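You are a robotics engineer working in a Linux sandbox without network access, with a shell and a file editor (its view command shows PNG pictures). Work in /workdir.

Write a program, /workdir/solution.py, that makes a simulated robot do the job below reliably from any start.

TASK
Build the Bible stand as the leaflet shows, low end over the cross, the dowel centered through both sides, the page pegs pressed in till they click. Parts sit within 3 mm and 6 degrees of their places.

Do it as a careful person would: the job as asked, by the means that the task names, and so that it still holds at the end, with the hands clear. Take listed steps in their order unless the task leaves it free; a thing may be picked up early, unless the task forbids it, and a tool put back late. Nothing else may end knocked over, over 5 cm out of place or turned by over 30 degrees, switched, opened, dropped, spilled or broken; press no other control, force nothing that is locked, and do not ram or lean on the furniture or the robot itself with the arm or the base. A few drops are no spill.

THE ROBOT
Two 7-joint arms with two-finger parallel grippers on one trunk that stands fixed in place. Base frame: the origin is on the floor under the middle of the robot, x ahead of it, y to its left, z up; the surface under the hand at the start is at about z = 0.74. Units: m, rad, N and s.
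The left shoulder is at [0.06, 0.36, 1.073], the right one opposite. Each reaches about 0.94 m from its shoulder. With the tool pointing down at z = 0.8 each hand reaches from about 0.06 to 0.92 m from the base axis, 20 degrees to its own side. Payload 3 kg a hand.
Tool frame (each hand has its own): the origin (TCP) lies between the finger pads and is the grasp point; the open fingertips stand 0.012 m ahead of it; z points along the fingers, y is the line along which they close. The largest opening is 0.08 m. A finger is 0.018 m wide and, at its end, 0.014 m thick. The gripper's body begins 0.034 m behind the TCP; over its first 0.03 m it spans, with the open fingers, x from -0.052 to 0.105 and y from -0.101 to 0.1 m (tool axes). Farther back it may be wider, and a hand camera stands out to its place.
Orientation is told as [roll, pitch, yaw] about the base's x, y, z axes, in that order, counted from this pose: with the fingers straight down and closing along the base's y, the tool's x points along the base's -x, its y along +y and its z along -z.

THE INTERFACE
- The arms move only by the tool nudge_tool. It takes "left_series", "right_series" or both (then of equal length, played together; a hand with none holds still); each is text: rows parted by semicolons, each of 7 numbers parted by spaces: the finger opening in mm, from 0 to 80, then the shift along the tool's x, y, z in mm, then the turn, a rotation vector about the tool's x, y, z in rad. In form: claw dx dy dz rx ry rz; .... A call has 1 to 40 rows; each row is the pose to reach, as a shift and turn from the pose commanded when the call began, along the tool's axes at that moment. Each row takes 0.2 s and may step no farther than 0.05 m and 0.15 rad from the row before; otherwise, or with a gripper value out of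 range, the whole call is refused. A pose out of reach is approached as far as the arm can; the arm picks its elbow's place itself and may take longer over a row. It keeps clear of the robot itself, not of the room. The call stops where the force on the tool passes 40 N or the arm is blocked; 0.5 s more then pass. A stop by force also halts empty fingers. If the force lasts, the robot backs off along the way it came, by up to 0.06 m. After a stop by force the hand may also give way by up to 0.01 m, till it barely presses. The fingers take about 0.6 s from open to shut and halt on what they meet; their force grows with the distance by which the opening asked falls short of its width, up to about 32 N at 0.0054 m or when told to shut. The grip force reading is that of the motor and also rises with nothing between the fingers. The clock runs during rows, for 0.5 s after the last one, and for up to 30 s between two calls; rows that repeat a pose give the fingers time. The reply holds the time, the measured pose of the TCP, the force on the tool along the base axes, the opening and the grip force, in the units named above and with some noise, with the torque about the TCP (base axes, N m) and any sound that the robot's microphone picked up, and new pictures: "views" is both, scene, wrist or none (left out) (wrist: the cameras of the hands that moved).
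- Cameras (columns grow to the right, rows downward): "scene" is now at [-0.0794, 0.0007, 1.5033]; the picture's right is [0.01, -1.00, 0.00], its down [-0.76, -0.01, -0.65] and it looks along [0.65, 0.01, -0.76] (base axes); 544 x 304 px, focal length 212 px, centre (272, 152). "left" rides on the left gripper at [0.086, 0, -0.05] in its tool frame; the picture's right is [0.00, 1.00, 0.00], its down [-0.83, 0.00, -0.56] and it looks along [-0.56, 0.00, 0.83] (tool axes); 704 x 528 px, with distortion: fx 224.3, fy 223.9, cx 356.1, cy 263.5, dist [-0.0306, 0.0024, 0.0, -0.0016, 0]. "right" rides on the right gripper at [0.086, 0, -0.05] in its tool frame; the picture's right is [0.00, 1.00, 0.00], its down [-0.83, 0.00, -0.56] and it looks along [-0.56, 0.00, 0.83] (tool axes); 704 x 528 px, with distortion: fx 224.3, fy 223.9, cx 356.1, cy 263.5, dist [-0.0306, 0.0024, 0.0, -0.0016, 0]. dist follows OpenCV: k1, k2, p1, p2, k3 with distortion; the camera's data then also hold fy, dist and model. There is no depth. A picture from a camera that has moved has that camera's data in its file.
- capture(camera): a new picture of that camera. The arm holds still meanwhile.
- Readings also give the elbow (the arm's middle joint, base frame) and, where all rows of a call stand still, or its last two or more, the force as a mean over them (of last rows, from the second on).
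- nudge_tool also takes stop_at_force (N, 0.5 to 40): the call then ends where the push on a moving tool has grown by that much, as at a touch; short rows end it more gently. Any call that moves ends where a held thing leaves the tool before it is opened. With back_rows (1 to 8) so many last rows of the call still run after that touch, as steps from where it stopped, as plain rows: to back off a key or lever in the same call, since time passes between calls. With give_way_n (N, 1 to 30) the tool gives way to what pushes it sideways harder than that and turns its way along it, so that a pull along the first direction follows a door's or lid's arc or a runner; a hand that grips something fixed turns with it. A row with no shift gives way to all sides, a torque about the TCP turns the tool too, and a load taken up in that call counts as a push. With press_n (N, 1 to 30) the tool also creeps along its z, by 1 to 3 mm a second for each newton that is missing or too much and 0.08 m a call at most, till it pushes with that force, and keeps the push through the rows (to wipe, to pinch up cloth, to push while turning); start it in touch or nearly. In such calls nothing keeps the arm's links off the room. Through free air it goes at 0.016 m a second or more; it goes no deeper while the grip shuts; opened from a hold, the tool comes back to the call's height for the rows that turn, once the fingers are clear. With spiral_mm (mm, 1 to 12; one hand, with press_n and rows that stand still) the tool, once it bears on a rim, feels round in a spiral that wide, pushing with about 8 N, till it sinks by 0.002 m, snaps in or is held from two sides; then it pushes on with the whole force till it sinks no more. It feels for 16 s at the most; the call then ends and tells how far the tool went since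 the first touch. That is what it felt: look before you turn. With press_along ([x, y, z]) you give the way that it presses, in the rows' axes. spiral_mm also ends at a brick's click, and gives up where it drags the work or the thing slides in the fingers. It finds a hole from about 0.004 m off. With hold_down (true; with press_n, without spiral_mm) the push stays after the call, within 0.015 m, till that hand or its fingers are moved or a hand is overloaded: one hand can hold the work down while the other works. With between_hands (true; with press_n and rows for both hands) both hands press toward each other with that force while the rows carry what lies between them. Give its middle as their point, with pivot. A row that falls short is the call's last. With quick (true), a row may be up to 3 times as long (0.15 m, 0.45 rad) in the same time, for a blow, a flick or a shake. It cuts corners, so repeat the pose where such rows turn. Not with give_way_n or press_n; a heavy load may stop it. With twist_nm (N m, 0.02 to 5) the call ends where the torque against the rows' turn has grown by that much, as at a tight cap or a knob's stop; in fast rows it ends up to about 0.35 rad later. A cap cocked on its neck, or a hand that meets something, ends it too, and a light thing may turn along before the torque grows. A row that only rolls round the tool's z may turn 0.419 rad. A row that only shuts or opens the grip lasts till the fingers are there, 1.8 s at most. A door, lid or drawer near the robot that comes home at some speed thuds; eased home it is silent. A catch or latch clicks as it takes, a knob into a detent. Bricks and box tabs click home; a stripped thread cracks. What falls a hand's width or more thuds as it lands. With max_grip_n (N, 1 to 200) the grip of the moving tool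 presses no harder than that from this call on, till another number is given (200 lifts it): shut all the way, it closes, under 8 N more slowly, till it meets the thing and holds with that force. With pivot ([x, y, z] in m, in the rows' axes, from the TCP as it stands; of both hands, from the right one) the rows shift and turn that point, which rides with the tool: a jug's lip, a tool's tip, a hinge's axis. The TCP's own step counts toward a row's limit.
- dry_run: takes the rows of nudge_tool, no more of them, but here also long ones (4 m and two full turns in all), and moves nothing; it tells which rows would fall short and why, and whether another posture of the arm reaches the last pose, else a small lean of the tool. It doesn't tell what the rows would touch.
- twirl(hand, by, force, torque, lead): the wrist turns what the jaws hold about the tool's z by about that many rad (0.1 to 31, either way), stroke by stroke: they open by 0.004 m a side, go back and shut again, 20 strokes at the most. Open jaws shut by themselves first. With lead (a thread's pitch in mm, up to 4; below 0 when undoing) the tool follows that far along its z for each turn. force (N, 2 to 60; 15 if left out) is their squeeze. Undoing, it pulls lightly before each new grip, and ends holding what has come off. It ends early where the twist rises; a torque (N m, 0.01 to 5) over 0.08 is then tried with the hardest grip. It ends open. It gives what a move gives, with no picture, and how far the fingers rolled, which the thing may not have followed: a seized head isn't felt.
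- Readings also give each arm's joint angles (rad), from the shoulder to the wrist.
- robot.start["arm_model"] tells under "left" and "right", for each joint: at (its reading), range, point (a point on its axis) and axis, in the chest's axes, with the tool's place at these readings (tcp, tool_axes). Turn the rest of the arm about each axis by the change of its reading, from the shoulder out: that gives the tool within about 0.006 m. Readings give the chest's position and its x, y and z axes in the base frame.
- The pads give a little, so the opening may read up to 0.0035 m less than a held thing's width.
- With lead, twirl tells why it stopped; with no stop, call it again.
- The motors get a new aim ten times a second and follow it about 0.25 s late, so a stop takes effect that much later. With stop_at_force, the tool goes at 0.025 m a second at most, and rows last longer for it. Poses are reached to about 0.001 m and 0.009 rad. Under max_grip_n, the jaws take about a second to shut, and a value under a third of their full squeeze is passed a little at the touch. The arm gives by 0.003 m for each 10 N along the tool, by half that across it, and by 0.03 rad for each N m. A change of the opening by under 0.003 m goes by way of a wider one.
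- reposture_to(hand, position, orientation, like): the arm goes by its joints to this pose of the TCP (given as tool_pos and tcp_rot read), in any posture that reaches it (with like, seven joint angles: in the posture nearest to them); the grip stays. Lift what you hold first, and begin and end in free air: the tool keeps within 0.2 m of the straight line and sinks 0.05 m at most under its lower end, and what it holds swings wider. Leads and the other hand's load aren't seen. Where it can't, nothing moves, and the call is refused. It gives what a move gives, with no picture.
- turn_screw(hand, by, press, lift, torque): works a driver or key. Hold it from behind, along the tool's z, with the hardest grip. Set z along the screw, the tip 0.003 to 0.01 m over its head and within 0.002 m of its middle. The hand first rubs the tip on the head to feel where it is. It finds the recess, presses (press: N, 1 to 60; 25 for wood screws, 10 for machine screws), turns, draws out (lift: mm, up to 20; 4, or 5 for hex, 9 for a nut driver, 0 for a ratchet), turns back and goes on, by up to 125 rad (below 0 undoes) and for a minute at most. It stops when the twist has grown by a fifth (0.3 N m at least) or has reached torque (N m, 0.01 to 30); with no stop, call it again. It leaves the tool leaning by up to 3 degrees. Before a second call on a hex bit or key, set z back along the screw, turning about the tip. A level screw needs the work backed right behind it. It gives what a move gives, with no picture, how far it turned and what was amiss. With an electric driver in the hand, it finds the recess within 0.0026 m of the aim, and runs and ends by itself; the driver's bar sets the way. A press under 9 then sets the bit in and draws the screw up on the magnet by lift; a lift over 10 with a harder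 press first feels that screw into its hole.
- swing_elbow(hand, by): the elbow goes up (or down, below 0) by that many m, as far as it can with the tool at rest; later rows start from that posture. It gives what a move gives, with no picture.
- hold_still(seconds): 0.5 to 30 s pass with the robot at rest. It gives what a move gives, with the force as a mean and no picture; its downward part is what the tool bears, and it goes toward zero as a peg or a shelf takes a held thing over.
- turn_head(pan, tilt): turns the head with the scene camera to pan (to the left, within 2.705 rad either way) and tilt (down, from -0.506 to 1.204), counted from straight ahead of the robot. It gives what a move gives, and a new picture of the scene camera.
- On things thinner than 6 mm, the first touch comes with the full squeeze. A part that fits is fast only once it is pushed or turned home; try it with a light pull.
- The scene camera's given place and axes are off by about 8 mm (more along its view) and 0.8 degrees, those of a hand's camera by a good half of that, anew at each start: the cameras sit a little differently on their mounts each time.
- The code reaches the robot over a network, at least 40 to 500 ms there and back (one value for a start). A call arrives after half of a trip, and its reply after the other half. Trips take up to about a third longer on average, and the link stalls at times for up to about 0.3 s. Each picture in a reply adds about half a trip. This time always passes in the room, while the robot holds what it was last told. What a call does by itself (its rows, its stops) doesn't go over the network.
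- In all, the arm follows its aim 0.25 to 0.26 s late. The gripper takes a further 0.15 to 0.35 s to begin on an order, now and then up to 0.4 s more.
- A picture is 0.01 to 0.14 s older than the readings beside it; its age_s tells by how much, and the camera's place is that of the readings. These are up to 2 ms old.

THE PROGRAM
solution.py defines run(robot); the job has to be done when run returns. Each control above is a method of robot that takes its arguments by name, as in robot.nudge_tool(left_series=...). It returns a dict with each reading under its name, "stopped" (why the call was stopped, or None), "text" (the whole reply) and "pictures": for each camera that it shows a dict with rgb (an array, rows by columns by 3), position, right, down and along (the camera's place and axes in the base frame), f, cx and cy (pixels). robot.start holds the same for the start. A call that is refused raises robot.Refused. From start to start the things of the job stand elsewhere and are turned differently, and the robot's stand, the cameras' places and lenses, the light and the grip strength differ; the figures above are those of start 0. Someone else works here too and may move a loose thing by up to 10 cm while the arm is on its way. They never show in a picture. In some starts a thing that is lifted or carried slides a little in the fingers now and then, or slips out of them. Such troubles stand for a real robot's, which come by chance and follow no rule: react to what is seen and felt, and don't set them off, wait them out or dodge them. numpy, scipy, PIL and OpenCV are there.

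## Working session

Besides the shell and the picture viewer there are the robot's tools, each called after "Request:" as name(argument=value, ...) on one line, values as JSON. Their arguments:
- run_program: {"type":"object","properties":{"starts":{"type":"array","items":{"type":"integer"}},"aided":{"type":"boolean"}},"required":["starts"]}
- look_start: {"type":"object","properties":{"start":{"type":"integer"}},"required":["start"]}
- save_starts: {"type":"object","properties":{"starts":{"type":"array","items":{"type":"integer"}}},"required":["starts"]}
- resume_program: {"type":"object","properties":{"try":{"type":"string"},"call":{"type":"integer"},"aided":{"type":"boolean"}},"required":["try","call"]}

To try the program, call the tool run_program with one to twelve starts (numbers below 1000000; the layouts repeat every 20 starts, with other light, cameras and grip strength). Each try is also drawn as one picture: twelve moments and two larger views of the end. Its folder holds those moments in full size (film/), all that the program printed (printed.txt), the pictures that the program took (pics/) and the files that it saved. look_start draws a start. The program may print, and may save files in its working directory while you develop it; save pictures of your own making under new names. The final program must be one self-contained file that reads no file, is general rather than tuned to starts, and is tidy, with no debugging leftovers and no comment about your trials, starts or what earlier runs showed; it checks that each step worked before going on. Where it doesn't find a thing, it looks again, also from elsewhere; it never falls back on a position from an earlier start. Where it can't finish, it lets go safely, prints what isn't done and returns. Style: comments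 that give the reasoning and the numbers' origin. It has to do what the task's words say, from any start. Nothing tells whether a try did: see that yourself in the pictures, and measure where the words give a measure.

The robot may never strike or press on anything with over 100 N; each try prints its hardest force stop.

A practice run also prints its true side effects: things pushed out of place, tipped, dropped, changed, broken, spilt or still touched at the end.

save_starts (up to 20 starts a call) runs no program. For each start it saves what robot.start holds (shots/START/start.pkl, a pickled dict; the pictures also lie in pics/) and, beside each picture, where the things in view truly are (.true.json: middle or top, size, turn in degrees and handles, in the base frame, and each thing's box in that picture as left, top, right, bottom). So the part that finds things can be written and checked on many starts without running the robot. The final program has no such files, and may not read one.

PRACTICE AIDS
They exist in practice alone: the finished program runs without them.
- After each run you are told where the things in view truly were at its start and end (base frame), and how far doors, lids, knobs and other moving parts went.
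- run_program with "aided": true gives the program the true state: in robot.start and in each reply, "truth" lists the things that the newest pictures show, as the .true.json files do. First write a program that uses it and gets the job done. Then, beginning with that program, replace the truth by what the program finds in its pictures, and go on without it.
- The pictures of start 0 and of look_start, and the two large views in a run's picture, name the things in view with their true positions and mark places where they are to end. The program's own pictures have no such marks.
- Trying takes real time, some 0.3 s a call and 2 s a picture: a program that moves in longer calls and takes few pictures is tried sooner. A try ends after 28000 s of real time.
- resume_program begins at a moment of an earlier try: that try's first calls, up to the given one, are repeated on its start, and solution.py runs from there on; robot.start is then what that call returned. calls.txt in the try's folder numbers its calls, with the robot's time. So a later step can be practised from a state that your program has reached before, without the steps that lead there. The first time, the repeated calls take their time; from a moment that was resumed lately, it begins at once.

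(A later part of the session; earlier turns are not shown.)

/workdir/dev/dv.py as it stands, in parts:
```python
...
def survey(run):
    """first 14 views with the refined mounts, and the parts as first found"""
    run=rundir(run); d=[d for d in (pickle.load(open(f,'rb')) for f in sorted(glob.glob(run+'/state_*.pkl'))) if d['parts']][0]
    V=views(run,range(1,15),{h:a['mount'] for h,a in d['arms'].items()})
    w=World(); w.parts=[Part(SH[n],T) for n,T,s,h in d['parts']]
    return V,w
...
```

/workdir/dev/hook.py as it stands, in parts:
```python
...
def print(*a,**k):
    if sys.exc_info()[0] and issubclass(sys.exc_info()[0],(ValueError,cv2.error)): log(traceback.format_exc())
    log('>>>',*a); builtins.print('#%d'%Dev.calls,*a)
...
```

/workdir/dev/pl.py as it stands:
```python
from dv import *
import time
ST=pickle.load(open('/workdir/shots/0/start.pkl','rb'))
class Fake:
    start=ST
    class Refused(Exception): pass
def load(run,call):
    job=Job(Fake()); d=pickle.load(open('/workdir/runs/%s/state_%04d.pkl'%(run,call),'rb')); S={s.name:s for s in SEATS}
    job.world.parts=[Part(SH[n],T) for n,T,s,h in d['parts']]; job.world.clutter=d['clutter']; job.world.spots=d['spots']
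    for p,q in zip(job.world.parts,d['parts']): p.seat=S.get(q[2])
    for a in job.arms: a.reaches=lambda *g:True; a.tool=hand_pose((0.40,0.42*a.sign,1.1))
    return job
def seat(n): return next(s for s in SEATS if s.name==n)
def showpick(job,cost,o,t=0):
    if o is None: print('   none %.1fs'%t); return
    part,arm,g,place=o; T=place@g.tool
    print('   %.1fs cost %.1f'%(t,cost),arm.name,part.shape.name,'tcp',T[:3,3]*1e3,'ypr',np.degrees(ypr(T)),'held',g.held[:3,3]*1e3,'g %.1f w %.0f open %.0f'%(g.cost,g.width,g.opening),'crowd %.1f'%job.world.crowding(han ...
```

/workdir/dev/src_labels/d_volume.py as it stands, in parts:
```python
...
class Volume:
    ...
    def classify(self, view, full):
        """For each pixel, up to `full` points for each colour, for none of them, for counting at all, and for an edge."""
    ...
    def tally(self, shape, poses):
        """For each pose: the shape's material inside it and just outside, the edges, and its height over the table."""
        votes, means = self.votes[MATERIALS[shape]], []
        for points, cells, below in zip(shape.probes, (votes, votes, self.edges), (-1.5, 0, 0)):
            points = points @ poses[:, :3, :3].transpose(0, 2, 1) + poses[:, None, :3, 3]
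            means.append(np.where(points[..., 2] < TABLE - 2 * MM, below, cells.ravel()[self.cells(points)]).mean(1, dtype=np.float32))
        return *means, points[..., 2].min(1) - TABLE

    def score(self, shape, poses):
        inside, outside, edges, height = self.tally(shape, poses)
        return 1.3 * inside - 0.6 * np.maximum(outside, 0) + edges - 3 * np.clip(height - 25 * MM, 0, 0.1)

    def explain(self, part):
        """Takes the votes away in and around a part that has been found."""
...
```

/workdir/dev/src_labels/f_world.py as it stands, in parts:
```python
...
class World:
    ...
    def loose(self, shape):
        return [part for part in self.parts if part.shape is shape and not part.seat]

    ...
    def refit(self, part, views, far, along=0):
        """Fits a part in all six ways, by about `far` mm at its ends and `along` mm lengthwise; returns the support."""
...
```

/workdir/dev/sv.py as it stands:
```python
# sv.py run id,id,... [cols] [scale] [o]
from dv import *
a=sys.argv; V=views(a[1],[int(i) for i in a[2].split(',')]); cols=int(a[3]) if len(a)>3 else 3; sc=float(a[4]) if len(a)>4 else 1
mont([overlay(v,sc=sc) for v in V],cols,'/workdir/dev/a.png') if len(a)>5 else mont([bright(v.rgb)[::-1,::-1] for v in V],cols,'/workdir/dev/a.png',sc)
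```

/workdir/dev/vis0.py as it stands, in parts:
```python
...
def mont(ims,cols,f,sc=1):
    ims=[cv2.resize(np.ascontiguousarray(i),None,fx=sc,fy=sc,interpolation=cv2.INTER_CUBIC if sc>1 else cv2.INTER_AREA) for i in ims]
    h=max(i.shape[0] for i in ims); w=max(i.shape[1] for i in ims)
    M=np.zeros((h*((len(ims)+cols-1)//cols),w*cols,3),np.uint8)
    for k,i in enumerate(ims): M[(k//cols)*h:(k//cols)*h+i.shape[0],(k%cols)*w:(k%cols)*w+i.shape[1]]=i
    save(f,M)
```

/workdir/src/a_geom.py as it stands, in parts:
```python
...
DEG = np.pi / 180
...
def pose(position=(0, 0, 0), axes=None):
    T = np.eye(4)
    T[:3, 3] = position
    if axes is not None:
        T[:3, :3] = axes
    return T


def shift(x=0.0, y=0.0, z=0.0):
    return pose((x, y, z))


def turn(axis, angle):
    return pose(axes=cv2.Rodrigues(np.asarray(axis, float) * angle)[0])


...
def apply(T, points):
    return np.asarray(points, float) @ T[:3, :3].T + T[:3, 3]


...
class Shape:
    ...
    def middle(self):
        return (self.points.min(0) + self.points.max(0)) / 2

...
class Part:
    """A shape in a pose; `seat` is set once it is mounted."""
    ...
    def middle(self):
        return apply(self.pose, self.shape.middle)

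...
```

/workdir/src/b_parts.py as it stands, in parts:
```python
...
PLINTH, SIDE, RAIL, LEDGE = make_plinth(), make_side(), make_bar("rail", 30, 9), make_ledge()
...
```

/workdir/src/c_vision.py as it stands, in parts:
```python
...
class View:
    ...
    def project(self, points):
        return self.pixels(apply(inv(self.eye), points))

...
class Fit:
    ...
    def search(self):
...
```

Request:
run_program(starts=[14,26,30,47,52,53,55,56,57,58,60,65], aided=true)

```text
start 14: the program ran to its end; ended at 803 s after 402 calls; force stops 0; side effects: none; picture: runs/025_start14/film.png
truly, at the start (base frame, m): stand plinth middle [0.527, 0.035, 0.751], turned -88.0 degrees; sloped stand side middle [0.493, -0.167, 0.815], turned -98.0 degrees; sloped stand side middle [0.488, -0.205, 0.815], turned -98.0 degrees; notched rail middle [0.474, 0.204, 0.76], turned 2.0 degrees; notched rail middle [0.472, 0.238, 0.76], turned 2.0 degrees; notched rail middle [0.471, 0.272, 0.76], turned 2.0 degrees; book ledge middle [0.469, 0.306, 0.772], turned 2.0 degrees; long dowel middle [0.386, 0.062, 0.757], turned -102.0 degrees; page peg middle [0.518, -0.111, 0.757], turned 176.0 degrees; blue highlighter barrel middle [0.581, -0.383, 0.783], turned -87.0 degrees; purple highlighter barrel middle [0.523, -0.383, 0.783], turned -84.0 degrees; side holder middle [0.49, -0.186, 0.748], turned -8.0 degrees; orange highlighter barrel middle [0.465, -0.383, 0.783], turned -78.0 degrees; bible stand leaflet middle [0.739, -0.007, 0.873], turned -90.0 degrees; green highlighter barrel middle [0.407, -0.383, 0.783], turned -99.0 degrees; rail holder middle [0.471, 0.255, 0.746], turned 2.0 degrees
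truly, at the end (base frame, m): stand plinth middle [0.528, 0.035, 0.751], turned -87.0 degrees; sloped stand side middle [0.525, 0.1, 0.818], turned -87.0 degrees; sloped stand side middle [0.531, -0.03, 0.818], turned -88.0 degrees; notched rail middle [0.51, 0.035, 0.815], turned -87.0 degrees; notched rail middle [0.548, 0.036, 0.838], turned -87.0 degrees; notched rail middle [0.586, 0.038, 0.861], turned -87.0 degrees; book ledge middle [0.47, 0.033, 0.803], turned -88.0 degrees; long dowel middle [0.564, 0.038, 0.795], turned -87.0 degrees; page peg middle [0.471, -0.007, 0.838], turned 108.0 degrees; page peg middle [0.468, 0.073, 0.838], turned 32.0 degrees; green highlighter barrel middle [0.407, -0.383, 0.783], turned -99.0 degrees; blue ink cartridge middle [0.412, -0.495, 0.782], turned -90.0 degrees; orange highlighter barrel middle [0.465, -0.383, 0.783], turned -78.0 degrees; purple ink cartridge middle [0.412, -0.537, 0.782], turned -90.0 degrees; purple highlighter barrel middle [0.523, -0.383, 0.783], turned -84.0 degrees; orange ink cartridge middle [0.412, -0.579, 0.782], turned -90.0 degrees
#402 The stand is built.
#402 GOOD 0.2 0.2 1.5 0.8 0.4 0.8 0.5 1.4 1.2 t=803 wall 1349 cpu 106 pics 119

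start 26: the program ran to its end; ended at 876 s after 416 calls; force stops 0; side effects: none; picture: runs/025_start26/film.png
truly, at the start (base frame, m): stand plinth middle [0.527, -0.063, 0.751], turned -83.0 degrees; sloped stand side middle [0.57, -0.267, 0.815], turned -86.0 degrees; sloped stand side middle [0.572, -0.305, 0.815], turned -86.0 degrees; notched rail middle [0.51, 0.099, 0.76], turned -7.0 degrees; notched rail middle [0.514, 0.132, 0.76], turned -7.0 degrees; notched rail middle [0.518, 0.166, 0.76], turned -7.0 degrees; book ledge middle [0.522, 0.2, 0.772], turned -7.0 degrees; long dowel middle [0.357, -0.1, 0.757], turned -78.0 degrees; page peg middle [0.371, 0.104, 0.757], turned -106.0 degrees; page peg middle [0.599, -0.21, 0.757], turned 151.0 degrees; rail holder middle [0.516, 0.149, 0.746], turned -7.0 degrees; dowel rest middle [0.369, -0.156, 0.748], turned -78.0 degrees; side holder middle [0.571, -0.286, 0.748], turned 4.0 degrees; bible stand leaflet middle [0.739, -0.014, 0.873], turned -89.0 degrees; orange highlighter barrel middle [0.465, -0.483, 0.783], turned -78.0 degrees; green highlighter barrel middle [0.407, -0.483, 0.783], turned -99.0 degrees
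truly, at the end (base frame, m): stand plinth middle [0.527, -0.061, 0.751], turned -83.0 degrees; sloped stand side middle [0.52, 0.004, 0.818], turned -83.0 degrees; sloped stand side middle [0.536, -0.125, 0.818], turned -83.0 degrees; notched rail middle [0.51, -0.063, 0.815], turned -83.0 degrees; notched rail middle [0.548, -0.058, 0.838], turned -83.0 degrees; notched rail middle [0.585, -0.054, 0.861], turned -83.0 degrees; book ledge middle [0.471, -0.068, 0.803], turned -83.0 degrees; long dowel middle [0.564, -0.056, 0.795], turned -83.0 degrees; page peg middle [0.465, -0.029, 0.838], turned -110.0 degrees; page peg middle [0.476, -0.108, 0.838], turned 102.0 degrees; green highlighter barrel middle [0.407, -0.483, 0.783], turned -99.0 degrees; orange highlighter barrel middle [0.465, -0.483, 0.783], turned -78.0 degrees; purple highlighter barrel middle [0.523, -0.483, 0.783], turned -84.0 degrees; blue ink cartridge middle [0.412, -0.595, 0.782], turned -90.0 degrees; blue highlighter barrel middle [0.581, -0.483, 0.783], turned -87.0 degrees; purple ink cartridge middle [0.412, -0.637, 0.782], turned -90.0 degrees
truly, parts that move: light switch rocker turns from -7 (shut) to 7 (open) degrees: 7 at the start, 7 to 7 on the way, 7 at the end; door lever turns from 0 (shut) to 40 (open) degrees: -0 at the start, -0 to -0 on the way, -0 at the end
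#416 The stand is built.
#416 GOOD 1.2 1.0 1.5 0.9 1.3 0.8 1.6 1.9 1.3 t=875 wall 1395 cpu 109 pics 124

start 30: the program ran to its end; ended at 976 s after 502 calls; force stops 0; side effects: none; picture: runs/025_start30/film.png
truly, at the start (base frame, m): stand plinth middle [0.633, -0.007, 0.751], turned -87.0 degrees; sloped stand side middle [0.617, -0.209, 0.815], turned -74.0 degrees; sloped stand side middle [0.628, -0.245, 0.815], turned -74.0 degrees; notched rail middle [0.614, 0.137, 0.76], turned 6.0 degrees; notched rail middle [0.611, 0.17, 0.76], turned 6.0 degrees; notched rail middle [0.607, 0.204, 0.76], turned 6.0 degrees; book ledge middle [0.604, 0.238, 0.772], turned 6.0 degrees; long dowel middle [0.483, -0.037, 0.757], turned -94.0 degrees; page peg middle [0.558, -0.135, 0.757], turned -136.0 degrees; page peg middle [0.667, -0.135, 0.757], turned -98.0 degrees; rail holder middle [0.609, 0.187, 0.746], turned 6.0 degrees; dowel rest middle [0.48, -0.095, 0.748], turned -94.0 degrees; side holder middle [0.622, -0.227, 0.748], turned 16.0 degrees; green highlighter barrel middle [0.507, -0.433, 0.783], turned -99.0 degrees; orange highlighter barrel middle [0.565, -0.433, 0.783], turned -78.0 degrees; purple highlighter barrel middle [0.623, -0.433, 0.783], turned -84.0 degrees
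truly, at the end (base frame, m): stand plinth middle [0.633, -0.008, 0.751], turned -87.0 degrees; sloped stand side middle [0.63, 0.057, 0.818], turned -87.0 degrees; sloped stand side middle [0.636, -0.072, 0.818], turned -87.0 degrees; notched rail middle [0.615, -0.008, 0.815], turned -87.0 degrees; notched rail middle [0.653, -0.007, 0.838], turned -87.0 degrees; notched rail middle [0.691, -0.005, 0.861], turned -87.0 degrees; book ledge middle [0.576, -0.011, 0.803], turned -87.0 degrees; long dowel middle [0.669, -0.005, 0.795], turned -87.0 degrees; page peg middle [0.574, 0.029, 0.838], turned -40.0 degrees; page peg middle [0.577, -0.05, 0.838], turned -171.0 degrees; green highlighter barrel middle [0.507, -0.433, 0.783], turned -99.0 degrees; blue ink cartridge middle [0.512, -0.545, 0.782], turned -90.0 degrees; orange highlighter barrel middle [0.565, -0.433, 0.783], turned -78.0 degrees; purple ink cartridge middle [0.512, -0.587, 0.782], turned -90.0 degrees; purple highlighter barrel middle [0.623, -0.433, 0.783], turned -84.0 degrees; orange ink cartridge middle [0.512, -0.629, 0.782], turned -90.0 degrees
truly, parts that move: light switch rocker turns from -7 (shut) to 7 (open) degrees: 7 at the start, 7 to 7 on the way, 7 at the end
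#502 The stand is built.
#502 GOOD 0.3 1.0 1.3 0.9 0.4 0.6 1.0 1.4 1.4 t=976 wall 1568 cpu 121 pics 126

start 47: the program ran to its end; ended at 827 s after 437 calls; force stops 0; side effects: none; picture: runs/025_start47/film.png
truly, at the start (base frame, m): stand plinth middle [0.564, -0.092, 0.751], turned -93.0 degrees; sloped stand side middle [0.444, -0.255, 0.815], turned -78.0 degrees; sloped stand side middle [0.452, -0.292, 0.815], turned -78.0 degrees; notched rail middle [0.516, 0.102, 0.76], turned -5.0 degrees; notched rail middle [0.519, 0.136, 0.76], turned -5.0 degrees; notched rail middle [0.522, 0.17, 0.76], turned -5.0 degrees; book ledge middle [0.525, 0.204, 0.772], turned -5.0 degrees; long dowel middle [0.437, -0.021, 0.757], turned -92.0 degrees; page peg middle [0.39, 0.047, 0.757], turned -94.0 degrees; page peg middle [0.558, -0.236, 0.757], turned 134.0 degrees; rail holder middle [0.521, 0.153, 0.746], turned -5.0 degrees; side holder middle [0.448, -0.274, 0.748], turned 12.0 degrees; bible stand leaflet middle [0.762, -0.142, 0.873], turned -90.0 degrees; orange highlighter barrel middle [0.515, -0.483, 0.783], turned -78.0 degrees; dowel rest middle [0.435, -0.078, 0.748], turned -92.0 degrees; purple highlighter barrel middle [0.573, -0.483, 0.783], turned -84.0 degrees
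truly, at the end (base frame, m): stand plinth middle [0.564, -0.091, 0.751], turned -92.0 degrees; sloped stand side middle [0.566, -0.026, 0.818], turned -92.0 degrees; sloped stand side middle [0.561, -0.156, 0.818], turned -92.0 degrees; notched rail middle [0.546, -0.091, 0.815], turned -92.0 degrees; notched rail middle [0.584, -0.091, 0.838], turned -92.0 degrees; notched rail middle [0.621, -0.094, 0.861], turned -92.0 degrees; book ledge middle [0.506, -0.088, 0.803], turned -92.0 degrees; long dowel middle [0.6, -0.093, 0.795], turned -92.0 degrees; page peg middle [0.507, -0.049, 0.838], turned -87.0 degrees; page peg middle [0.504, -0.128, 0.838], turned 77.0 degrees; green highlighter barrel middle [0.457, -0.483, 0.783], turned -99.0 degrees; orange highlighter barrel middle [0.515, -0.483, 0.783], turned -78.0 degrees; blue ink cartridge middle [0.462, -0.595, 0.782], turned -90.0 degrees; purple highlighter barrel middle [0.573, -0.483, 0.783], turned -84.0 degrees; side holder middle [0.448, -0.274, 0.748], turned 12.0 degrees; purple ink cartridge middle [0.462, -0.637, 0.782], turned -90.0 degrees
#437 The stand is built.
#437 GOOD 0.7 0.3 0.7 0.8 0.9 1.3 0.6 1.3 1.3 t=827 wall 1403 cpu 109 pics 122

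start 52: the program ran to its end; ended at 797 s after 441 calls; force stops 0; side effects: none; picture: runs/025_start52/film.png
truly, at the start (base frame, m): stand plinth middle [0.482, 0.023, 0.751], turned -93.0 degrees; sloped stand side middle [0.449, -0.19, 0.815], turned -84.0 degrees; sloped stand side middle [0.453, -0.227, 0.815], turned -84.0 degrees; notched rail middle [0.49, 0.183, 0.76], turned -1.0 degrees; notched rail middle [0.473, 0.332, 0.755], turned -4.0 degrees; notched rail middle [0.491, 0.251, 0.76], turned -1.0 degrees; book ledge middle [0.492, 0.285, 0.772], turned -1.0 degrees; long dowel middle [0.338, 0.082, 0.757], turned -90.0 degrees; rail holder middle [0.491, 0.234, 0.746], turned -1.0 degrees; bible stand leaflet middle [0.691, -0.05, 0.873], turned -90.0 degrees; side holder middle [0.451, -0.208, 0.748], turned 6.0 degrees; blue highlighter barrel middle [0.531, -0.383, 0.783], turned -87.0 degrees; purple highlighter barrel middle [0.473, -0.383, 0.783], turned -84.0 degrees; door lever middle [0.822, 0.512, 1.021], turned to -0.0 degrees (shut 0.0, open 40.0); light switch rocker middle [0.783, 0.1, 1.193], turned to 7.0 degrees (shut -7.0, open 7.0); orange highlighter barrel middle [0.415, -0.383, 0.783], turned -78.0 degrees
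truly, at the end (base frame, m): stand plinth middle [0.481, 0.023, 0.751], turned -93.0 degrees; sloped stand side middle [0.485, 0.088, 0.818], turned -93.0 degrees; sloped stand side middle [0.478, -0.042, 0.818], turned -93.0 degrees; notched rail middle [0.463, 0.023, 0.815], turned -93.0 degrees; notched rail middle [0.539, 0.02, 0.861], turned -93.0 degrees; notched rail middle [0.501, 0.022, 0.838], turned -93.0 degrees; book ledge middle [0.424, 0.025, 0.803], turned -93.0 degrees; long dowel middle [0.517, 0.021, 0.795], turned -93.0 degrees; page peg middle [0.422, -0.015, 0.838], turned 180.0 degrees; page peg middle [0.426, 0.065, 0.838], turned -49.0 degrees; orange highlighter barrel middle [0.415, -0.383, 0.783], turned -78.0 degrees; green highlighter barrel middle [0.357, -0.383, 0.783], turned -99.0 degrees; blue ink cartridge middle [0.362, -0.495, 0.782], turned -90.0 degrees; purple highlighter barrel middle [0.473, -0.383, 0.783], turned -84.0 degrees; purple ink cartridge middle [0.362, -0.537, 0.782], turned -90.0 degrees; blue highlighter barrel middle [0.531, -0.383, 0.783], turned -87.0 degrees
truly, parts that move: door lever turns from 0 (shut) to 40 (open) degrees: -0 at the start, -0 to -0 on the way, -0 at the end; light switch rocker turns from -7 (shut) to 7 (open) degrees: 7 at the start, 7 to 7 on the way, 7 at the end
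#441 The stand is built.
#441 GOOD 0.5 0.5 0.5 1.0 0.4 0.6 1.5 1.9 1.7 t=797 wall 1391 cpu 112 pics 121

start 53: the program ran to its end; ended at 900 s after 396 calls; force stops 0; side effects: none; picture: runs/025_start53/film.png
truly, at the start (base frame, m): stand plinth middle [0.489, 0.004, 0.751], turned -90.0 degrees; sloped stand side middle [0.454, -0.236, 0.815], turned -74.0 degrees; sloped stand side middle [0.465, -0.272, 0.815], turned -74.0 degrees; notched rail middle [0.453, 0.148, 0.76], turned 0.0 degrees; notched rail middle [0.453, 0.182, 0.76], turned 0.0 degrees; notched rail middle [0.453, 0.216, 0.76], turned 0.0 degrees; book ledge middle [0.453, 0.25, 0.772], turned 0.0 degrees; long dowel middle [0.359, 0.03, 0.757], turned -95.0 degrees; page peg middle [0.457, -0.152, 0.757], turned 162.0 degrees; side holder middle [0.459, -0.254, 0.748], turned 16.0 degrees; bible stand leaflet middle [0.686, -0.014, 0.873], turned -89.0 degrees; door lever middle [0.822, 0.461, 1.021], turned to -0.0 degrees (shut 0.0, open 40.0); rail holder middle [0.453, 0.199, 0.746], turned 0.0 degrees; dowel rest middle [0.353, -0.027, 0.748], turned -95.0 degrees; blue highlighter barrel middle [0.531, -0.433, 0.783], turned -87.0 degrees; purple highlighter barrel middle [0.473, -0.433, 0.783], turned -84.0 degrees
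truly, at the end (base frame, m): stand plinth middle [0.489, 0.004, 0.751], turned -90.0 degrees; sloped stand side middle [0.489, 0.069, 0.818], turned -90.0 degrees; sloped stand side middle [0.49, -0.061, 0.818], turned -90.0 degrees; notched rail middle [0.471, 0.004, 0.815], turned -89.0 degrees; notched rail middle [0.509, 0.004, 0.838], turned -89.0 degrees; notched rail middle [0.547, 0.005, 0.861], turned -89.0 degrees; book ledge middle [0.431, 0.004, 0.803], turned -90.0 degrees; long dowel middle [0.525, 0.005, 0.795], turned -90.0 degrees; page peg middle [0.431, -0.036, 0.838], turned 102.0 degrees; page peg middle [0.431, 0.044, 0.838], turned -36.0 degrees; orange highlighter barrel middle [0.415, -0.433, 0.783], turned -78.0 degrees; green highlighter barrel middle [0.357, -0.433, 0.783], turned -99.0 degrees; purple highlighter barrel middle [0.473, -0.433, 0.783], turned -84.0 degrees; blue ink cartridge middle [0.362, -0.545, 0.782], turned -90.0 degrees; blue highlighter barrel middle [0.531, -0.433, 0.783], turned -87.0 degrees; purple ink cartridge middle [0.362, -0.587, 0.782], turned -90.0 degrees
truly, parts that move: door lever turns from 0 (shut) to 40 (open) degrees: -0 at the start, -0 to -0 on the way, -0 at the end
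#396 The stand is built.
#396 GOOD 0.1 1.0 1.1 0.2 0.4 1.2 0.2 1.1 1.1 t=900 wall 1477 cpu 132 pics 119

start 55: the program ran to its end; ended at 842 s after 461 calls; force stops 0; side effects: none; picture: runs/025_start55/film.png
truly, at the start (base frame, m): stand plinth middle [0.491, 0.033, 0.751], turned -94.0 degrees; sloped stand side middle [0.46, -0.122, 0.815], turned -95.0 degrees; sloped stand side middle [0.457, -0.159, 0.815], turned -95.0 degrees; notched rail middle [0.279, 0.023, 0.755], turned 89.0 degrees; notched rail middle [0.45, 0.22, 0.76], turned 1.0 degrees; notched rail middle [0.449, 0.254, 0.76], turned 1.0 degrees; book ledge middle [0.448, 0.288, 0.772], turned 1.0 degrees; long dowel middle [0.351, 0.091, 0.757], turned -88.0 degrees; page peg middle [0.511, -0.212, 0.757], turned -30.0 degrees; bible stand leaflet middle [0.689, 0.013, 0.873], turned -90.0 degrees; rail holder middle [0.449, 0.237, 0.746], turned 1.0 degrees; side holder middle [0.458, -0.14, 0.748], turned -5.0 degrees; light switch rocker middle [0.783, 0.1, 1.193], turned to 7.0 degrees (shut -7.0, open 7.0); blue highlighter barrel middle [0.531, -0.383, 0.783], turned -87.0 degrees; purple highlighter barrel middle [0.473, -0.383, 0.783], turned -84.0 degrees; orange highlighter barrel middle [0.415, -0.383, 0.783], turned -78.0 degrees
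truly, at the end (base frame, m): stand plinth middle [0.491, 0.035, 0.751], turned -93.0 degrees; sloped stand side middle [0.494, 0.1, 0.818], turned -93.0 degrees; sloped stand side middle [0.487, -0.03, 0.818], turned -93.0 degrees; notched rail middle [0.511, 0.035, 0.838], turned 87.0 degrees; notched rail middle [0.473, 0.036, 0.815], turned -93.0 degrees; notched rail middle [0.549, 0.033, 0.861], turned -93.0 degrees; book ledge middle [0.433, 0.038, 0.803], turned -93.0 degrees; long dowel middle [0.527, 0.033, 0.795], turned -93.0 degrees; page peg middle [0.435, 0.078, 0.838], turned -76.0 degrees; page peg middle [0.431, -0.002, 0.838], turned -30.0 degrees; orange highlighter barrel middle [0.415, -0.383, 0.783], turned -78.0 degrees; green highlighter barrel middle [0.357, -0.383, 0.783], turned -99.0 degrees; blue ink cartridge middle [0.362, -0.495, 0.782], turned -90.0 degrees; purple highlighter barrel middle [0.473, -0.383, 0.783], turned -84.0 degrees; purple ink cartridge middle [0.362, -0.537, 0.782], turned -90.0 degrees; blue highlighter barrel middle [0.531, -0.383, 0.783], turned -87.0 degrees
truly, parts that move: light switch rocker turns from -7 (shut) to 7 (open) degrees: 7 at the start, 7 to 7 on the way, 7 at the end; door lever turns from 0 (shut) to 40 (open) degrees: -0 at the start, -0 to -0 on the way, -0 at the end
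#461 The stand is built.
#461 GOOD 0.4 0.6 0.5 0.2 1.1 1.2 0.2 1.1 1.1 t=841 wall 1487 cpu 118 pics 122

start 56: the program ran to its end; ended at 2487 s after 992 calls; force stops 0; side effects: none; picture: runs/025_start56/film.png
truly, at the start (base frame, m): stand plinth middle [0.535, 0.062, 0.751], turned -83.0 degrees; sloped stand side middle [0.49, -0.091, 0.815], turned -91.0 degrees; sloped stand side middle [0.489, -0.129, 0.815], turned -91.0 degrees; notched rail middle [0.452, 0.255, 0.76], turned -2.0 degrees; notched rail middle [0.337, 0.106, 0.755], turned -97.0 degrees; notched rail middle [0.455, 0.323, 0.76], turned -2.0 degrees; book ledge middle [0.456, 0.357, 0.772], turned -2.0 degrees; long dowel middle [0.387, 0.129, 0.757], turned -88.0 degrees; page peg middle [0.63, -0.137, 0.757], turned -149.0 degrees; page peg middle [0.4, -0.17, 0.757], turned -143.0 degrees; rail holder middle [0.454, 0.306, 0.746], turned -2.0 degrees; bible stand leaflet middle [0.743, 0.137, 0.873], turned -90.0 degrees; blue highlighter barrel middle [0.581, -0.333, 0.783], turned -87.0 degrees; dowel rest middle [0.389, 0.071, 0.748], turned -88.0 degrees; purple highlighter barrel middle [0.523, -0.333, 0.783], turned -84.0 degrees; orange highlighter barrel middle [0.465, -0.333, 0.783], turned -78.0 degrees
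truly, at the end (base frame, m): stand plinth middle [0.536, 0.062, 0.751], turned -83.0 degrees; sloped stand side middle [0.528, 0.127, 0.818], turned -83.0 degrees; sloped stand side middle [0.544, -0.003, 0.818], turned -83.0 degrees; notched rail middle [0.518, 0.059, 0.815], turned -83.0 degrees; notched rail middle [0.337, 0.106, 0.755], turned -97.0 degrees; notched rail middle [0.556, 0.064, 0.838], turned -83.0 degrees; book ledge middle [0.456, 0.356, 0.772], turned -2.0 degrees; long dowel middle [0.572, 0.066, 0.795], turned -83.0 degrees; page peg middle [0.63, -0.137, 0.757], turned -149.0 degrees; page peg middle [0.4, -0.17, 0.757], turned -143.0 degrees; blue ink cartridge middle [0.412, -0.445, 0.782], turned -90.0 degrees; purple ink cartridge middle [0.412, -0.487, 0.782], turned -90.0 degrees; green highlighter barrel middle [0.407, -0.333, 0.783], turned -99.0 degrees; orange ink cartridge middle [0.412, -0.529, 0.782], turned -90.0 degrees; orange highlighter barrel middle [0.465, -0.333, 0.783], turned -78.0 degrees; green ink cartridge middle [0.412, -0.571, 0.782], turned -90.0 degrees
truly, parts that move: light switch rocker turns from -7 (shut) to 7 (open) degrees: 7 at the start, 7 to 7 on the way, 7 at the end
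#346 At the top rail: no rail is to be seen.
#440 At the top rail: no rail is to be seen.
#532 At the top rail: no rail is to be seen.
#624 At the top rail: no rail is to be seen.
#716 At the top rail: no rail is to be seen.
#808 At the top rail: no rail is to be seen.
#900 At the top rail: no rail is to be seen.
#992 At the top rail: no rail is to be seen.
#992 Not done: top rail, ledge, right peg, left peg.
#992 BAD 0.6 0.6 0.6 0.9 0.5 44.0 303.1 218.4 286.5 t=2487 wall 3602 cpu 1274 pics 400

start 57: the program ran to its end; ended at 899 s after 432 calls; force stops 0; side effects: none; picture: runs/025_start57/film.png
truly, at the start (base frame, m): stand plinth middle [0.542, -0.005, 0.751], turned -92.0 degrees; sloped stand side middle [0.421, -0.18, 0.815], turned -68.0 degrees; sloped stand side middle [0.435, -0.215, 0.815], turned -68.0 degrees; notched rail middle [0.523, 0.139, 0.76], turned 7.0 degrees; notched rail middle [0.519, 0.173, 0.76], turned 7.0 degrees; notched rail middle [0.514, 0.207, 0.76], turned 7.0 degrees; book ledge middle [0.51, 0.24, 0.772], turned 7.0 degrees; long dowel middle [0.357, 0.09, 0.757], turned -85.0 degrees; page peg middle [0.418, 0.048, 0.757], turned 81.0 degrees; page peg middle [0.313, 0.075, 0.757], turned -103.0 degrees; rail holder middle [0.517, 0.19, 0.746], turned 7.0 degrees; side holder middle [0.428, -0.197, 0.748], turned 22.0 degrees; purple highlighter barrel middle [0.523, -0.383, 0.783], turned -84.0 degrees; orange highlighter barrel middle [0.465, -0.383, 0.783], turned -78.0 degrees; blue highlighter barrel middle [0.581, -0.383, 0.783], turned -87.0 degrees; bible stand leaflet middle [0.751, 0.014, 0.873], turned -90.0 degrees
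truly, at the end (base frame, m): stand plinth middle [0.543, -0.002, 0.751], turned -91.0 degrees; sloped stand side middle [0.543, 0.063, 0.818], turned -90.0 degrees; sloped stand side middle [0.542, -0.067, 0.818], turned -91.0 degrees; notched rail middle [0.525, -0.002, 0.815], turned -91.0 degrees; notched rail middle [0.563, -0.002, 0.838], turned -91.0 degrees; notched rail middle [0.601, -0.002, 0.861], turned -91.0 degrees; book ledge middle [0.485, -0.001, 0.803], turned -91.0 degrees; long dowel middle [0.579, -0.001, 0.795], turned -91.0 degrees; page peg middle [0.484, -0.041, 0.838], turned 81.0 degrees; page peg middle [0.485, 0.039, 0.838], turned -92.0 degrees; green highlighter barrel middle [0.407, -0.383, 0.783], turned -99.0 degrees; blue ink cartridge middle [0.412, -0.495, 0.782], turned -90.0 degrees; orange highlighter barrel middle [0.465, -0.383, 0.783], turned -78.0 degrees; purple ink cartridge middle [0.412, -0.537, 0.782], turned -90.0 degrees; purple highlighter barrel middle [0.523, -0.383, 0.783], turned -84.0 degrees; orange ink cartridge middle [0.412, -0.579, 0.782], turned -90.0 degrees
#432 The stand is built.
#432 GOOD 0.6 0.4 1.4 0.3 0.4 0.8 0.5 1.3 1.2 t=899 wall 1444 cpu 118 pics 125

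start 58: the program ran to its end; ended at 783 s after 425 calls; force stops 0; side effects: none; picture: runs/025_start58/film.png
truly, at the start (base frame, m): stand plinth middle [0.491, -0.13, 0.751], turned -86.0 degrees; sloped stand side middle [0.492, -0.318, 0.815], turned -84.0 degrees; sloped stand side middle [0.495, -0.355, 0.815], turned -84.0 degrees; notched rail middle [0.475, 0.047, 0.76], turned 9.0 degrees; notched rail middle [0.47, 0.081, 0.76], turned 9.0 degrees; notched rail middle [0.465, 0.114, 0.76], turned 9.0 degrees; book ledge middle [0.46, 0.148, 0.772], turned 9.0 degrees; long dowel middle [0.307, -0.118, 0.757], turned -88.0 degrees; page peg middle [0.388, -0.307, 0.757], turned -73.0 degrees; rail holder middle [0.467, 0.097, 0.746], turned 9.0 degrees; side holder middle [0.493, -0.337, 0.748], turned 6.0 degrees; blue highlighter barrel middle [0.531, -0.533, 0.783], turned -87.0 degrees; purple highlighter barrel middle [0.473, -0.533, 0.783], turned -84.0 degrees; orange highlighter barrel middle [0.415, -0.533, 0.783], turned -78.0 degrees; light switch rocker middle [0.784, -0.05, 1.193], turned to 7.0 degrees (shut -7.0, open 7.0); bible stand leaflet middle [0.697, -0.184, 0.873], turned -91.0 degrees
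truly, at the end (base frame, m): stand plinth middle [0.491, -0.13, 0.751], turned -86.0 degrees; sloped stand side middle [0.487, -0.066, 0.818], turned -86.0 degrees; sloped stand side middle [0.496, -0.195, 0.818], turned -86.0 degrees; notched rail middle [0.474, -0.131, 0.815], turned 94.0 degrees; notched rail middle [0.512, -0.129, 0.838], turned 94.0 degrees; notched rail middle [0.549, -0.127, 0.861], turned 94.0 degrees; book ledge middle [0.433, -0.135, 0.803], turned -86.0 degrees; long dowel middle [0.527, -0.127, 0.795], turned -86.0 degrees; page peg middle [0.431, -0.095, 0.838], turned -174.0 degrees; page peg middle [0.436, -0.175, 0.838], turned -72.0 degrees; orange highlighter barrel middle [0.415, -0.533, 0.783], turned -78.0 degrees; green highlighter barrel middle [0.357, -0.533, 0.783], turned -99.0 degrees; purple highlighter barrel middle [0.473, -0.533, 0.783], turned -84.0 degrees; blue highlighter barrel middle [0.531, -0.533, 0.783], turned -87.0 degrees; side holder middle [0.494, -0.337, 0.748], turned 6.0 degrees; blue ink cartridge middle [0.362, -0.645, 0.782], turned -90.0 degrees
truly, parts that move: light switch rocker turns from -7 (shut) to 7 (open) degrees: 7 at the start, 7 to 7 on the way, 7 at the end; door lever turns from 0 (shut) to 40 (open) degrees: -0 at the start, -0 to -0 on the way, -0 at the end
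#425 The stand is built.
#425 GOOD 0.9 0.7 0.8 1.0 1.2 1.1 1.1 1.6 1.6 t=783 wall 1339 cpu 104 pics 121

start 60: the program ran to its end; ended at 790 s after 424 calls; force stops 0; side effects: none; picture: runs/025_start60/film.png
truly, at the start (base frame, m): stand plinth middle [0.636, -0.007, 0.751], turned -89.0 degrees; sloped stand side middle [0.553, -0.158, 0.815], turned -76.0 degrees; sloped stand side middle [0.562, -0.195, 0.815], turned -76.0 degrees; notched rail middle [0.602, 0.19, 0.76], turned -1.0 degrees; notched rail middle [0.603, 0.224, 0.76], turned -1.0 degrees; notched rail middle [0.603, 0.258, 0.76], turned -1.0 degrees; book ledge middle [0.604, 0.292, 0.772], turned -1.0 degrees; long dowel middle [0.497, 0.074, 0.757], turned -89.0 degrees; page peg middle [0.437, 0.0, 0.757], turned -53.0 degrees; page peg middle [0.442, 0.129, 0.757], turned 55.0 degrees; side holder middle [0.558, -0.177, 0.748], turned 14.0 degrees; dowel rest middle [0.498, 0.017, 0.748], turned -89.0 degrees; rail holder middle [0.603, 0.241, 0.746], turned -1.0 degrees; orange highlighter barrel middle [0.565, -0.383, 0.783], turned -78.0 degrees; green highlighter barrel middle [0.507, -0.383, 0.783], turned -99.0 degrees; purple highlighter barrel middle [0.623, -0.383, 0.783], turned -84.0 degrees
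truly, at the end (base frame, m): stand plinth middle [0.636, -0.004, 0.751], turned -88.0 degrees; sloped stand side middle [0.634, 0.061, 0.818], turned -88.0 degrees; sloped stand side middle [0.638, -0.069, 0.818], turned -88.0 degrees; notched rail middle [0.618, -0.005, 0.815], turned -88.0 degrees; notched rail middle [0.656, -0.003, 0.838], turned -88.0 degrees; notched rail middle [0.694, -0.002, 0.861], turned -88.0 degrees; book ledge middle [0.578, -0.006, 0.803], turned -88.0 degrees; long dowel middle [0.672, -0.003, 0.795], turned -88.0 degrees; page peg middle [0.579, -0.046, 0.838], turned -51.0 degrees; page peg middle [0.577, 0.034, 0.838], turned 65.0 degrees; green highlighter barrel middle [0.507, -0.383, 0.783], turned -99.0 degrees; blue ink cartridge middle [0.512, -0.495, 0.782], turned -90.0 degrees; purple ink cartridge middle [0.512, -0.537, 0.782], turned -90.0 degrees; orange highlighter barrel middle [0.565, -0.383, 0.783], turned -78.0 degrees; orange ink cartridge middle [0.512, -0.579, 0.782], turned -90.0 degrees; cartridge holder middle [0.512, -0.558, 0.753], turned -90.0 degrees
truly, parts that move: light switch rocker turns from -7 (shut) to 7 (open) degrees: 7 at the start, 7 to 7 on the way, 7 at the end
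#424 The stand is built.
#424 GOOD 0.3 0.3 0.5 0.6 0.6 0.7 0.5 1.2 1.1 t=790 wall 1350 cpu 105 pics 122

start 65: the program ran to its end; ended at 1020 s after 525 calls; force stops 0; side effects: none; picture: runs/025_start65/film.png
truly, at the start (base frame, m): stand plinth middle [0.471, -0.061, 0.751], turned -100.0 degrees; sloped stand side middle [0.477, -0.256, 0.815], turned -117.0 degrees; sloped stand side middle [0.459, -0.29, 0.815], turned -117.0 degrees; notched rail middle [0.461, 0.091, 0.76], turned -5.0 degrees; notched rail middle [0.463, 0.125, 0.76], turned -5.0 degrees; notched rail middle [0.466, 0.158, 0.76], turned -5.0 degrees; book ledge middle [0.469, 0.192, 0.772], turned -5.0 degrees; long dowel middle [0.307, -0.047, 0.757], turned -95.0 degrees; page peg middle [0.35, -0.332, 0.757], turned -60.0 degrees; page peg middle [0.38, -0.219, 0.757], turned -110.0 degrees; light switch rocker middle [0.784, 0.0, 1.193], turned to 7.0 degrees (shut -7.0, open 7.0); side holder middle [0.468, -0.273, 0.748], turned -27.0 degrees; rail holder middle [0.465, 0.142, 0.746], turned -5.0 degrees; bible stand leaflet middle [0.692, -0.069, 0.873], turned -90.0 degrees; blue highlighter barrel middle [0.531, -0.483, 0.783], turned -87.0 degrees; purple highlighter barrel middle [0.473, -0.483, 0.783], turned -84.0 degrees
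truly, at the end (base frame, m): stand plinth middle [0.471, -0.061, 0.751], turned -100.0 degrees; sloped stand side middle [0.482, 0.003, 0.818], turned -100.0 degrees; sloped stand side middle [0.46, -0.125, 0.818], turned -100.0 degrees; notched rail middle [0.453, -0.058, 0.815], turned -100.0 degrees; notched rail middle [0.491, -0.064, 0.838], turned -100.0 degrees; notched rail middle [0.528, -0.072, 0.861], turned -100.0 degrees; book ledge middle [0.413, -0.051, 0.803], turned -100.0 degrees; long dowel middle [0.506, -0.067, 0.795], turned -100.0 degrees; page peg middle [0.42, -0.011, 0.838], turned -63.0 degrees; page peg middle [0.407, -0.09, 0.838], turned -115.0 degrees; orange highlighter barrel middle [0.415, -0.483, 0.783], turned -78.0 degrees; green highlighter barrel middle [0.357, -0.483, 0.783], turned -99.0 degrees; purple highlighter barrel middle [0.473, -0.483, 0.783], turned -84.0 degrees; blue highlighter barrel middle [0.531, -0.483, 0.783], turned -87.0 degrees; blue ink cartridge middle [0.362, -0.595, 0.782], turned -90.0 degrees; purple ink cartridge middle [0.362, -0.637, 0.782], turned -90.0 degrees
truly, parts that move: light switch rocker turns from -7 (shut) to 7 (open) degrees: 7 at the start, 7 to 7 on the way, 7 at the end; door lever turns from 0 (shut) to 40 (open) degrees: -0 at the start, -0 to -0 on the way, -0 at the end
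#414 hand_over
#414 At the left peg: the peg cannot be set in as it is held.
#414 put_down
#525 The stand is built.
#525 GOOD 0.5 0.5 0.8 0.4 0.7 0.9 1.0 1.1 1.5 t=1020 wall 1665 cpu 141 pics 140
```

```bash
cd /workdir/dev; sed -n 1,16p ../runs/025_start56/log.txt | cut -c1-200; python sv.py ../runs/025_start56 1,4,5,7,12,14 3 0.9
```

```text
== survey  (call 2, t=6) wall 5 cpu 1
      #18 t=33.9 rep left | l[-0.17 -0.67 -0.01  2.62 -0.01  1.19 -0.17] | r[-0.04 -0.67 -0.1   2.62 -0.07  1.19 -0.1 ]
  review []
  find_all v1-14 43s missing {'rail': 1}
      #64 t=146.3 rep right | l[-0.02 -0.67 -0.13  2.62 -0.1   1.2  -0.09] | r[-0.17 -0.67 -0.01  2.62 -0.01  1.19 -0.17]
  find_all v1-28 31s missing {'rail': 1}
  find_all v1-42 42s missing {'rail': 1}
    plinth sup 0.82 [535.76  61.39 762.  ] [-0.   -0.    6.58] truth err 1.0 tilt 0
    side sup 0.67 [ 489.45 -128.62  758.73] [-0.01 -0.08 -0.69] truth err 0.6 tilt 0
    side sup 0.65 [489.82 -90.66 758.73] [ 0.04 -0.04 -0.72] truth err 0.4 tilt 0
    rail sup 0.73 [452.07 254.27 774.98] [ -0.16   0.03 177.57] truth err 0.7 tilt 0
    rail sup 0.70 [454.92 322.29 775.05] [ 0.24 -0.03 -2.35] truth err 0.7 tilt 0
    dowel sup 0.66 [387.37 128.74 756.44] [-152.38   89.52  -60.42] truth err 0.7 tilt 0
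    ledge sup 0.61 [456.35 356.12 798.71] [ 0.44 -0.03 -2.37] truth err 0.8 tilt 0
    peg sup 0.79 [ 400.46 -169.6   750.01] [-0.03  0.37 91.74] truth err 0.7 tilt 0
    peg sup 0.74 [ 630.24 -136.42  749.82] [ 0.09 -0.05 26.12] truth err 0.6 tilt 0
```

View /workdir/dev/a.png

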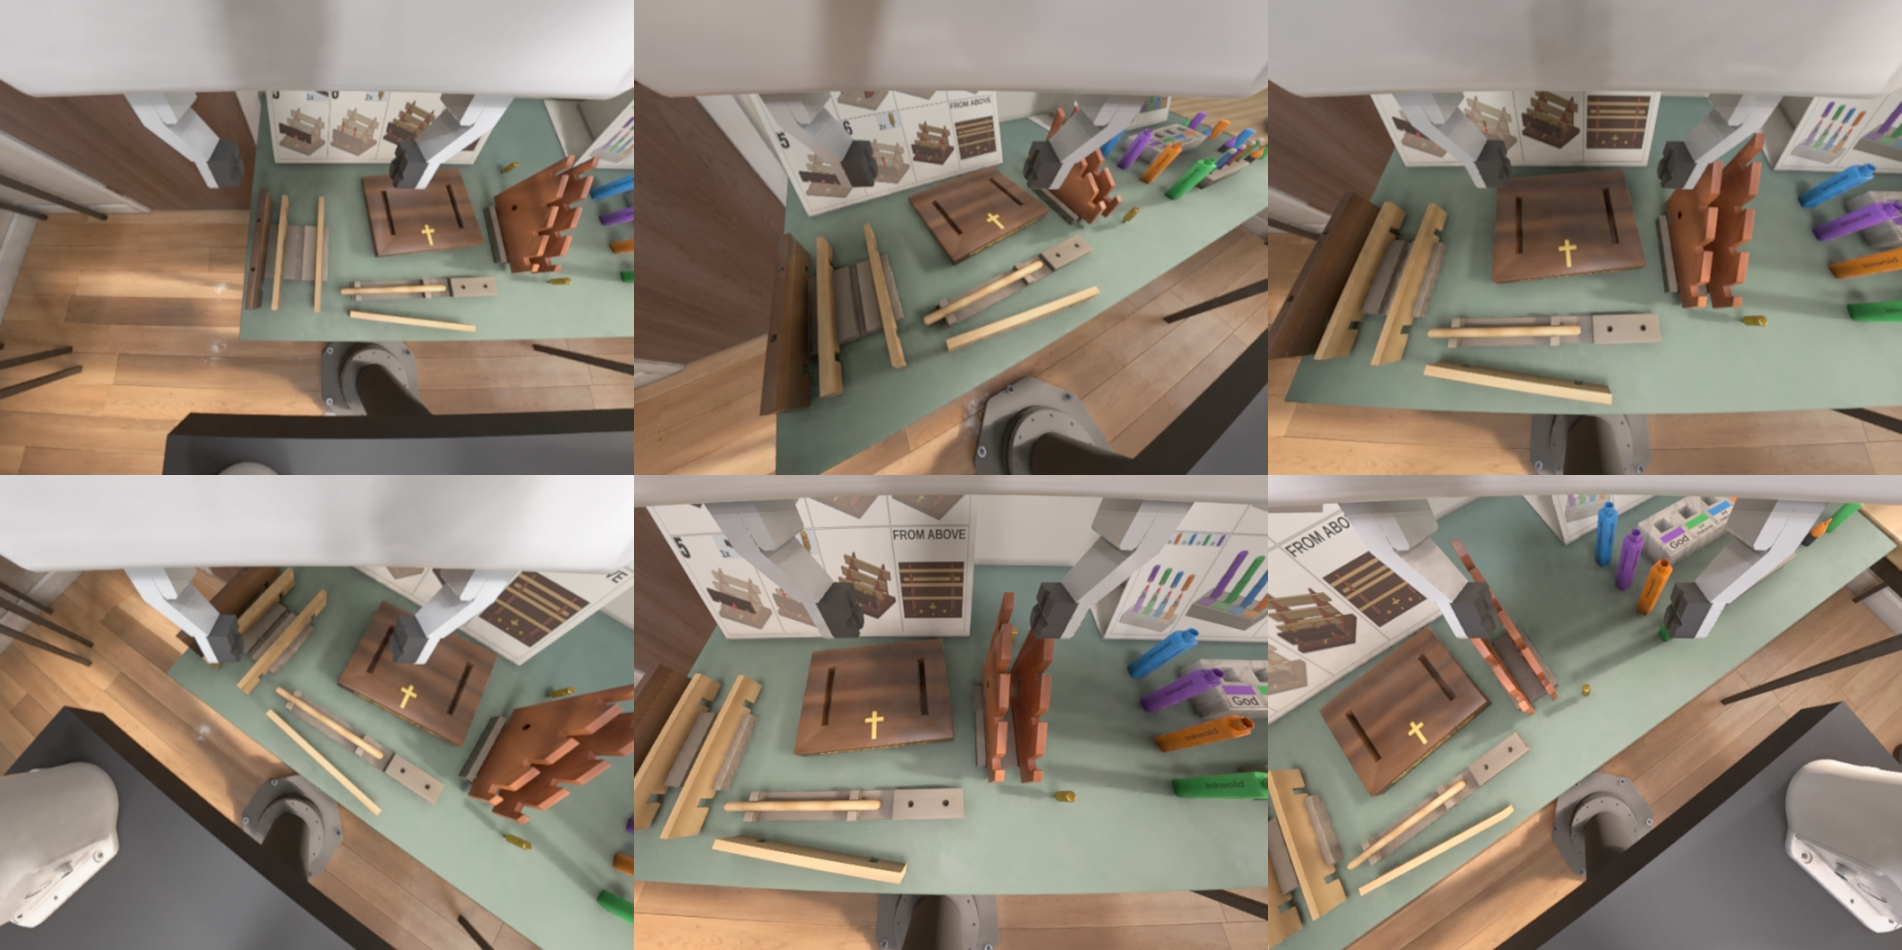

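```bash
cd /workdir/dev && cat > t62.py <<'E'
from pl import *
V,w0=survey('/workdir/runs/025_start56')
w=World(); w.parts=list(w0.parts)
vol=Volume(V,np.zeros((0,6,4)))
T=shift(.337,.106,.770)@turn(Z,-97*DEG)
p=Part(RAIL,T); print('refit',w.refit(p,V,2.5),w.refit(p,V,1),p.pose[:3,3]*1e3,'tally',vol.tally(RAIL,p.pose[None]),vol.score(RAIL,p.pose[None]))
for q in w0.loose(RAIL): print(vol.tally(RAIL,q.pose[None]),vol.score(RAIL,q.pose[None]))
for q in w.parts: vol.explain(q)
rnd=np.random.default_rng(1)
for G in vol.search(RAIL,rnd,[],False)[:5]:
    q=Part(RAIL,G); print(q.middle()*1e3,np.degrees(Rotation.from_matrix(G[:3,:3]).as_euler('xyz')),np.ravel(vol.tally(RAIL,G[None])),vol.score(RAIL,G[None]),w.refit(q,V,2.5))
ims=[]
for v in [V[i-1] for i in (1,4,5,7,12,14)]:
    m=vol.classify(v,255); im=np.dstack([m[...,1],m[...,0],m[...,3]]); ims.append(im[::-1,::-1])
    uv=v.project(apply(p.pose,[[0,0,0],[.04,0,0],[-.04,0,0]])).round().astype(int); print([v.rgb[b,a] for a,b in uv],[m[b,a,1] for a,b in uv])
mont(ims,3,'/workdir/dev/a.png',.9)
E
python t62.py
```

```text
refit 0.8448863316882784 0.8446506003727429 [337.72 105.79 769.74] tally (array([0.23], dtype=float32), array([-0.21], dtype=float32), array([0.67], dtype=float32), array([-0.])) [0.96]
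(array([0.81], dtype=float32), array([0.14], dtype=float32), array([0.61], dtype=float32), array([0.])) [1.58]
(array([0.69], dtype=float32), array([0.18], dtype=float32), array([0.63], dtype=float32), array([0.])) [1.41]
[337.52 106.5  754.42] [ 0.    0.   82.89] [ 0.24 -0.19  0.67 -0.  ] [0.99] 0.844700262813995
[389.27 108.84 742.63] [-90.     0.    91.62] [ 0.35 -0.09  0.5  -0.  ] [0.96] 0.438568036308147
[388.92  98.03 742.5 ] [-90.     0.   -88.16] [ 0.33 -0.09  0.49 -0.  ] [0.92] 0.42028779822288265
[457.92 334.64 753.01] [180.     0.   178.38] [ 0.35 -0.01  0.44 -0.  ] [0.89] 0.301703006683242
[389.43 105.45 765.76] [  0.     0.   -87.95] [ 0.19 -0.01  0.62  0.01] [0.87] 0.31521124836250863
[array([241, 206, 151], dtype=uint8), array([242, 205, 148], dtype=uint8), array([238, 200, 148], dtype=uint8)] [np.uint8(11), np.uint8(14), np.uint8(35)]
[array([235, 199, 143], dtype=uint8), array([236, 198, 140], dtype=uint8), array([227, 183, 130], dtype=uint8)] [np.uint8(17), np.uint8(18), np.uint8(106)]
[array([229, 194, 140], dtype=uint8), array([231, 195, 143], dtype=uint8), array([226, 185, 132], dtype=uint8)] [np.uint8(22), np.uint8(30), np.uint8(78)]
[array([245, 208, 153], dtype=uint8), array([247, 207, 150], dtype=uint8), array([241, 199, 145], dtype=uint8)] [np.uint8(29), np.uint8(42), np.uint8(74)]
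[array([255, 211, 150], dtype=uint8), array([254, 208, 148], dtype=uint8), array([255, 204, 144], dtype=uint8)] [np.uint8(12), np.uint8(20), np.uint8(57)]
[array([254, 213, 149], dtype=uint8), array([255, 214, 151], dtype=uint8), array([255, 207, 144], dtype=uint8)] [np.uint8(4), np.uint8(4), np.uint8(31)]
```

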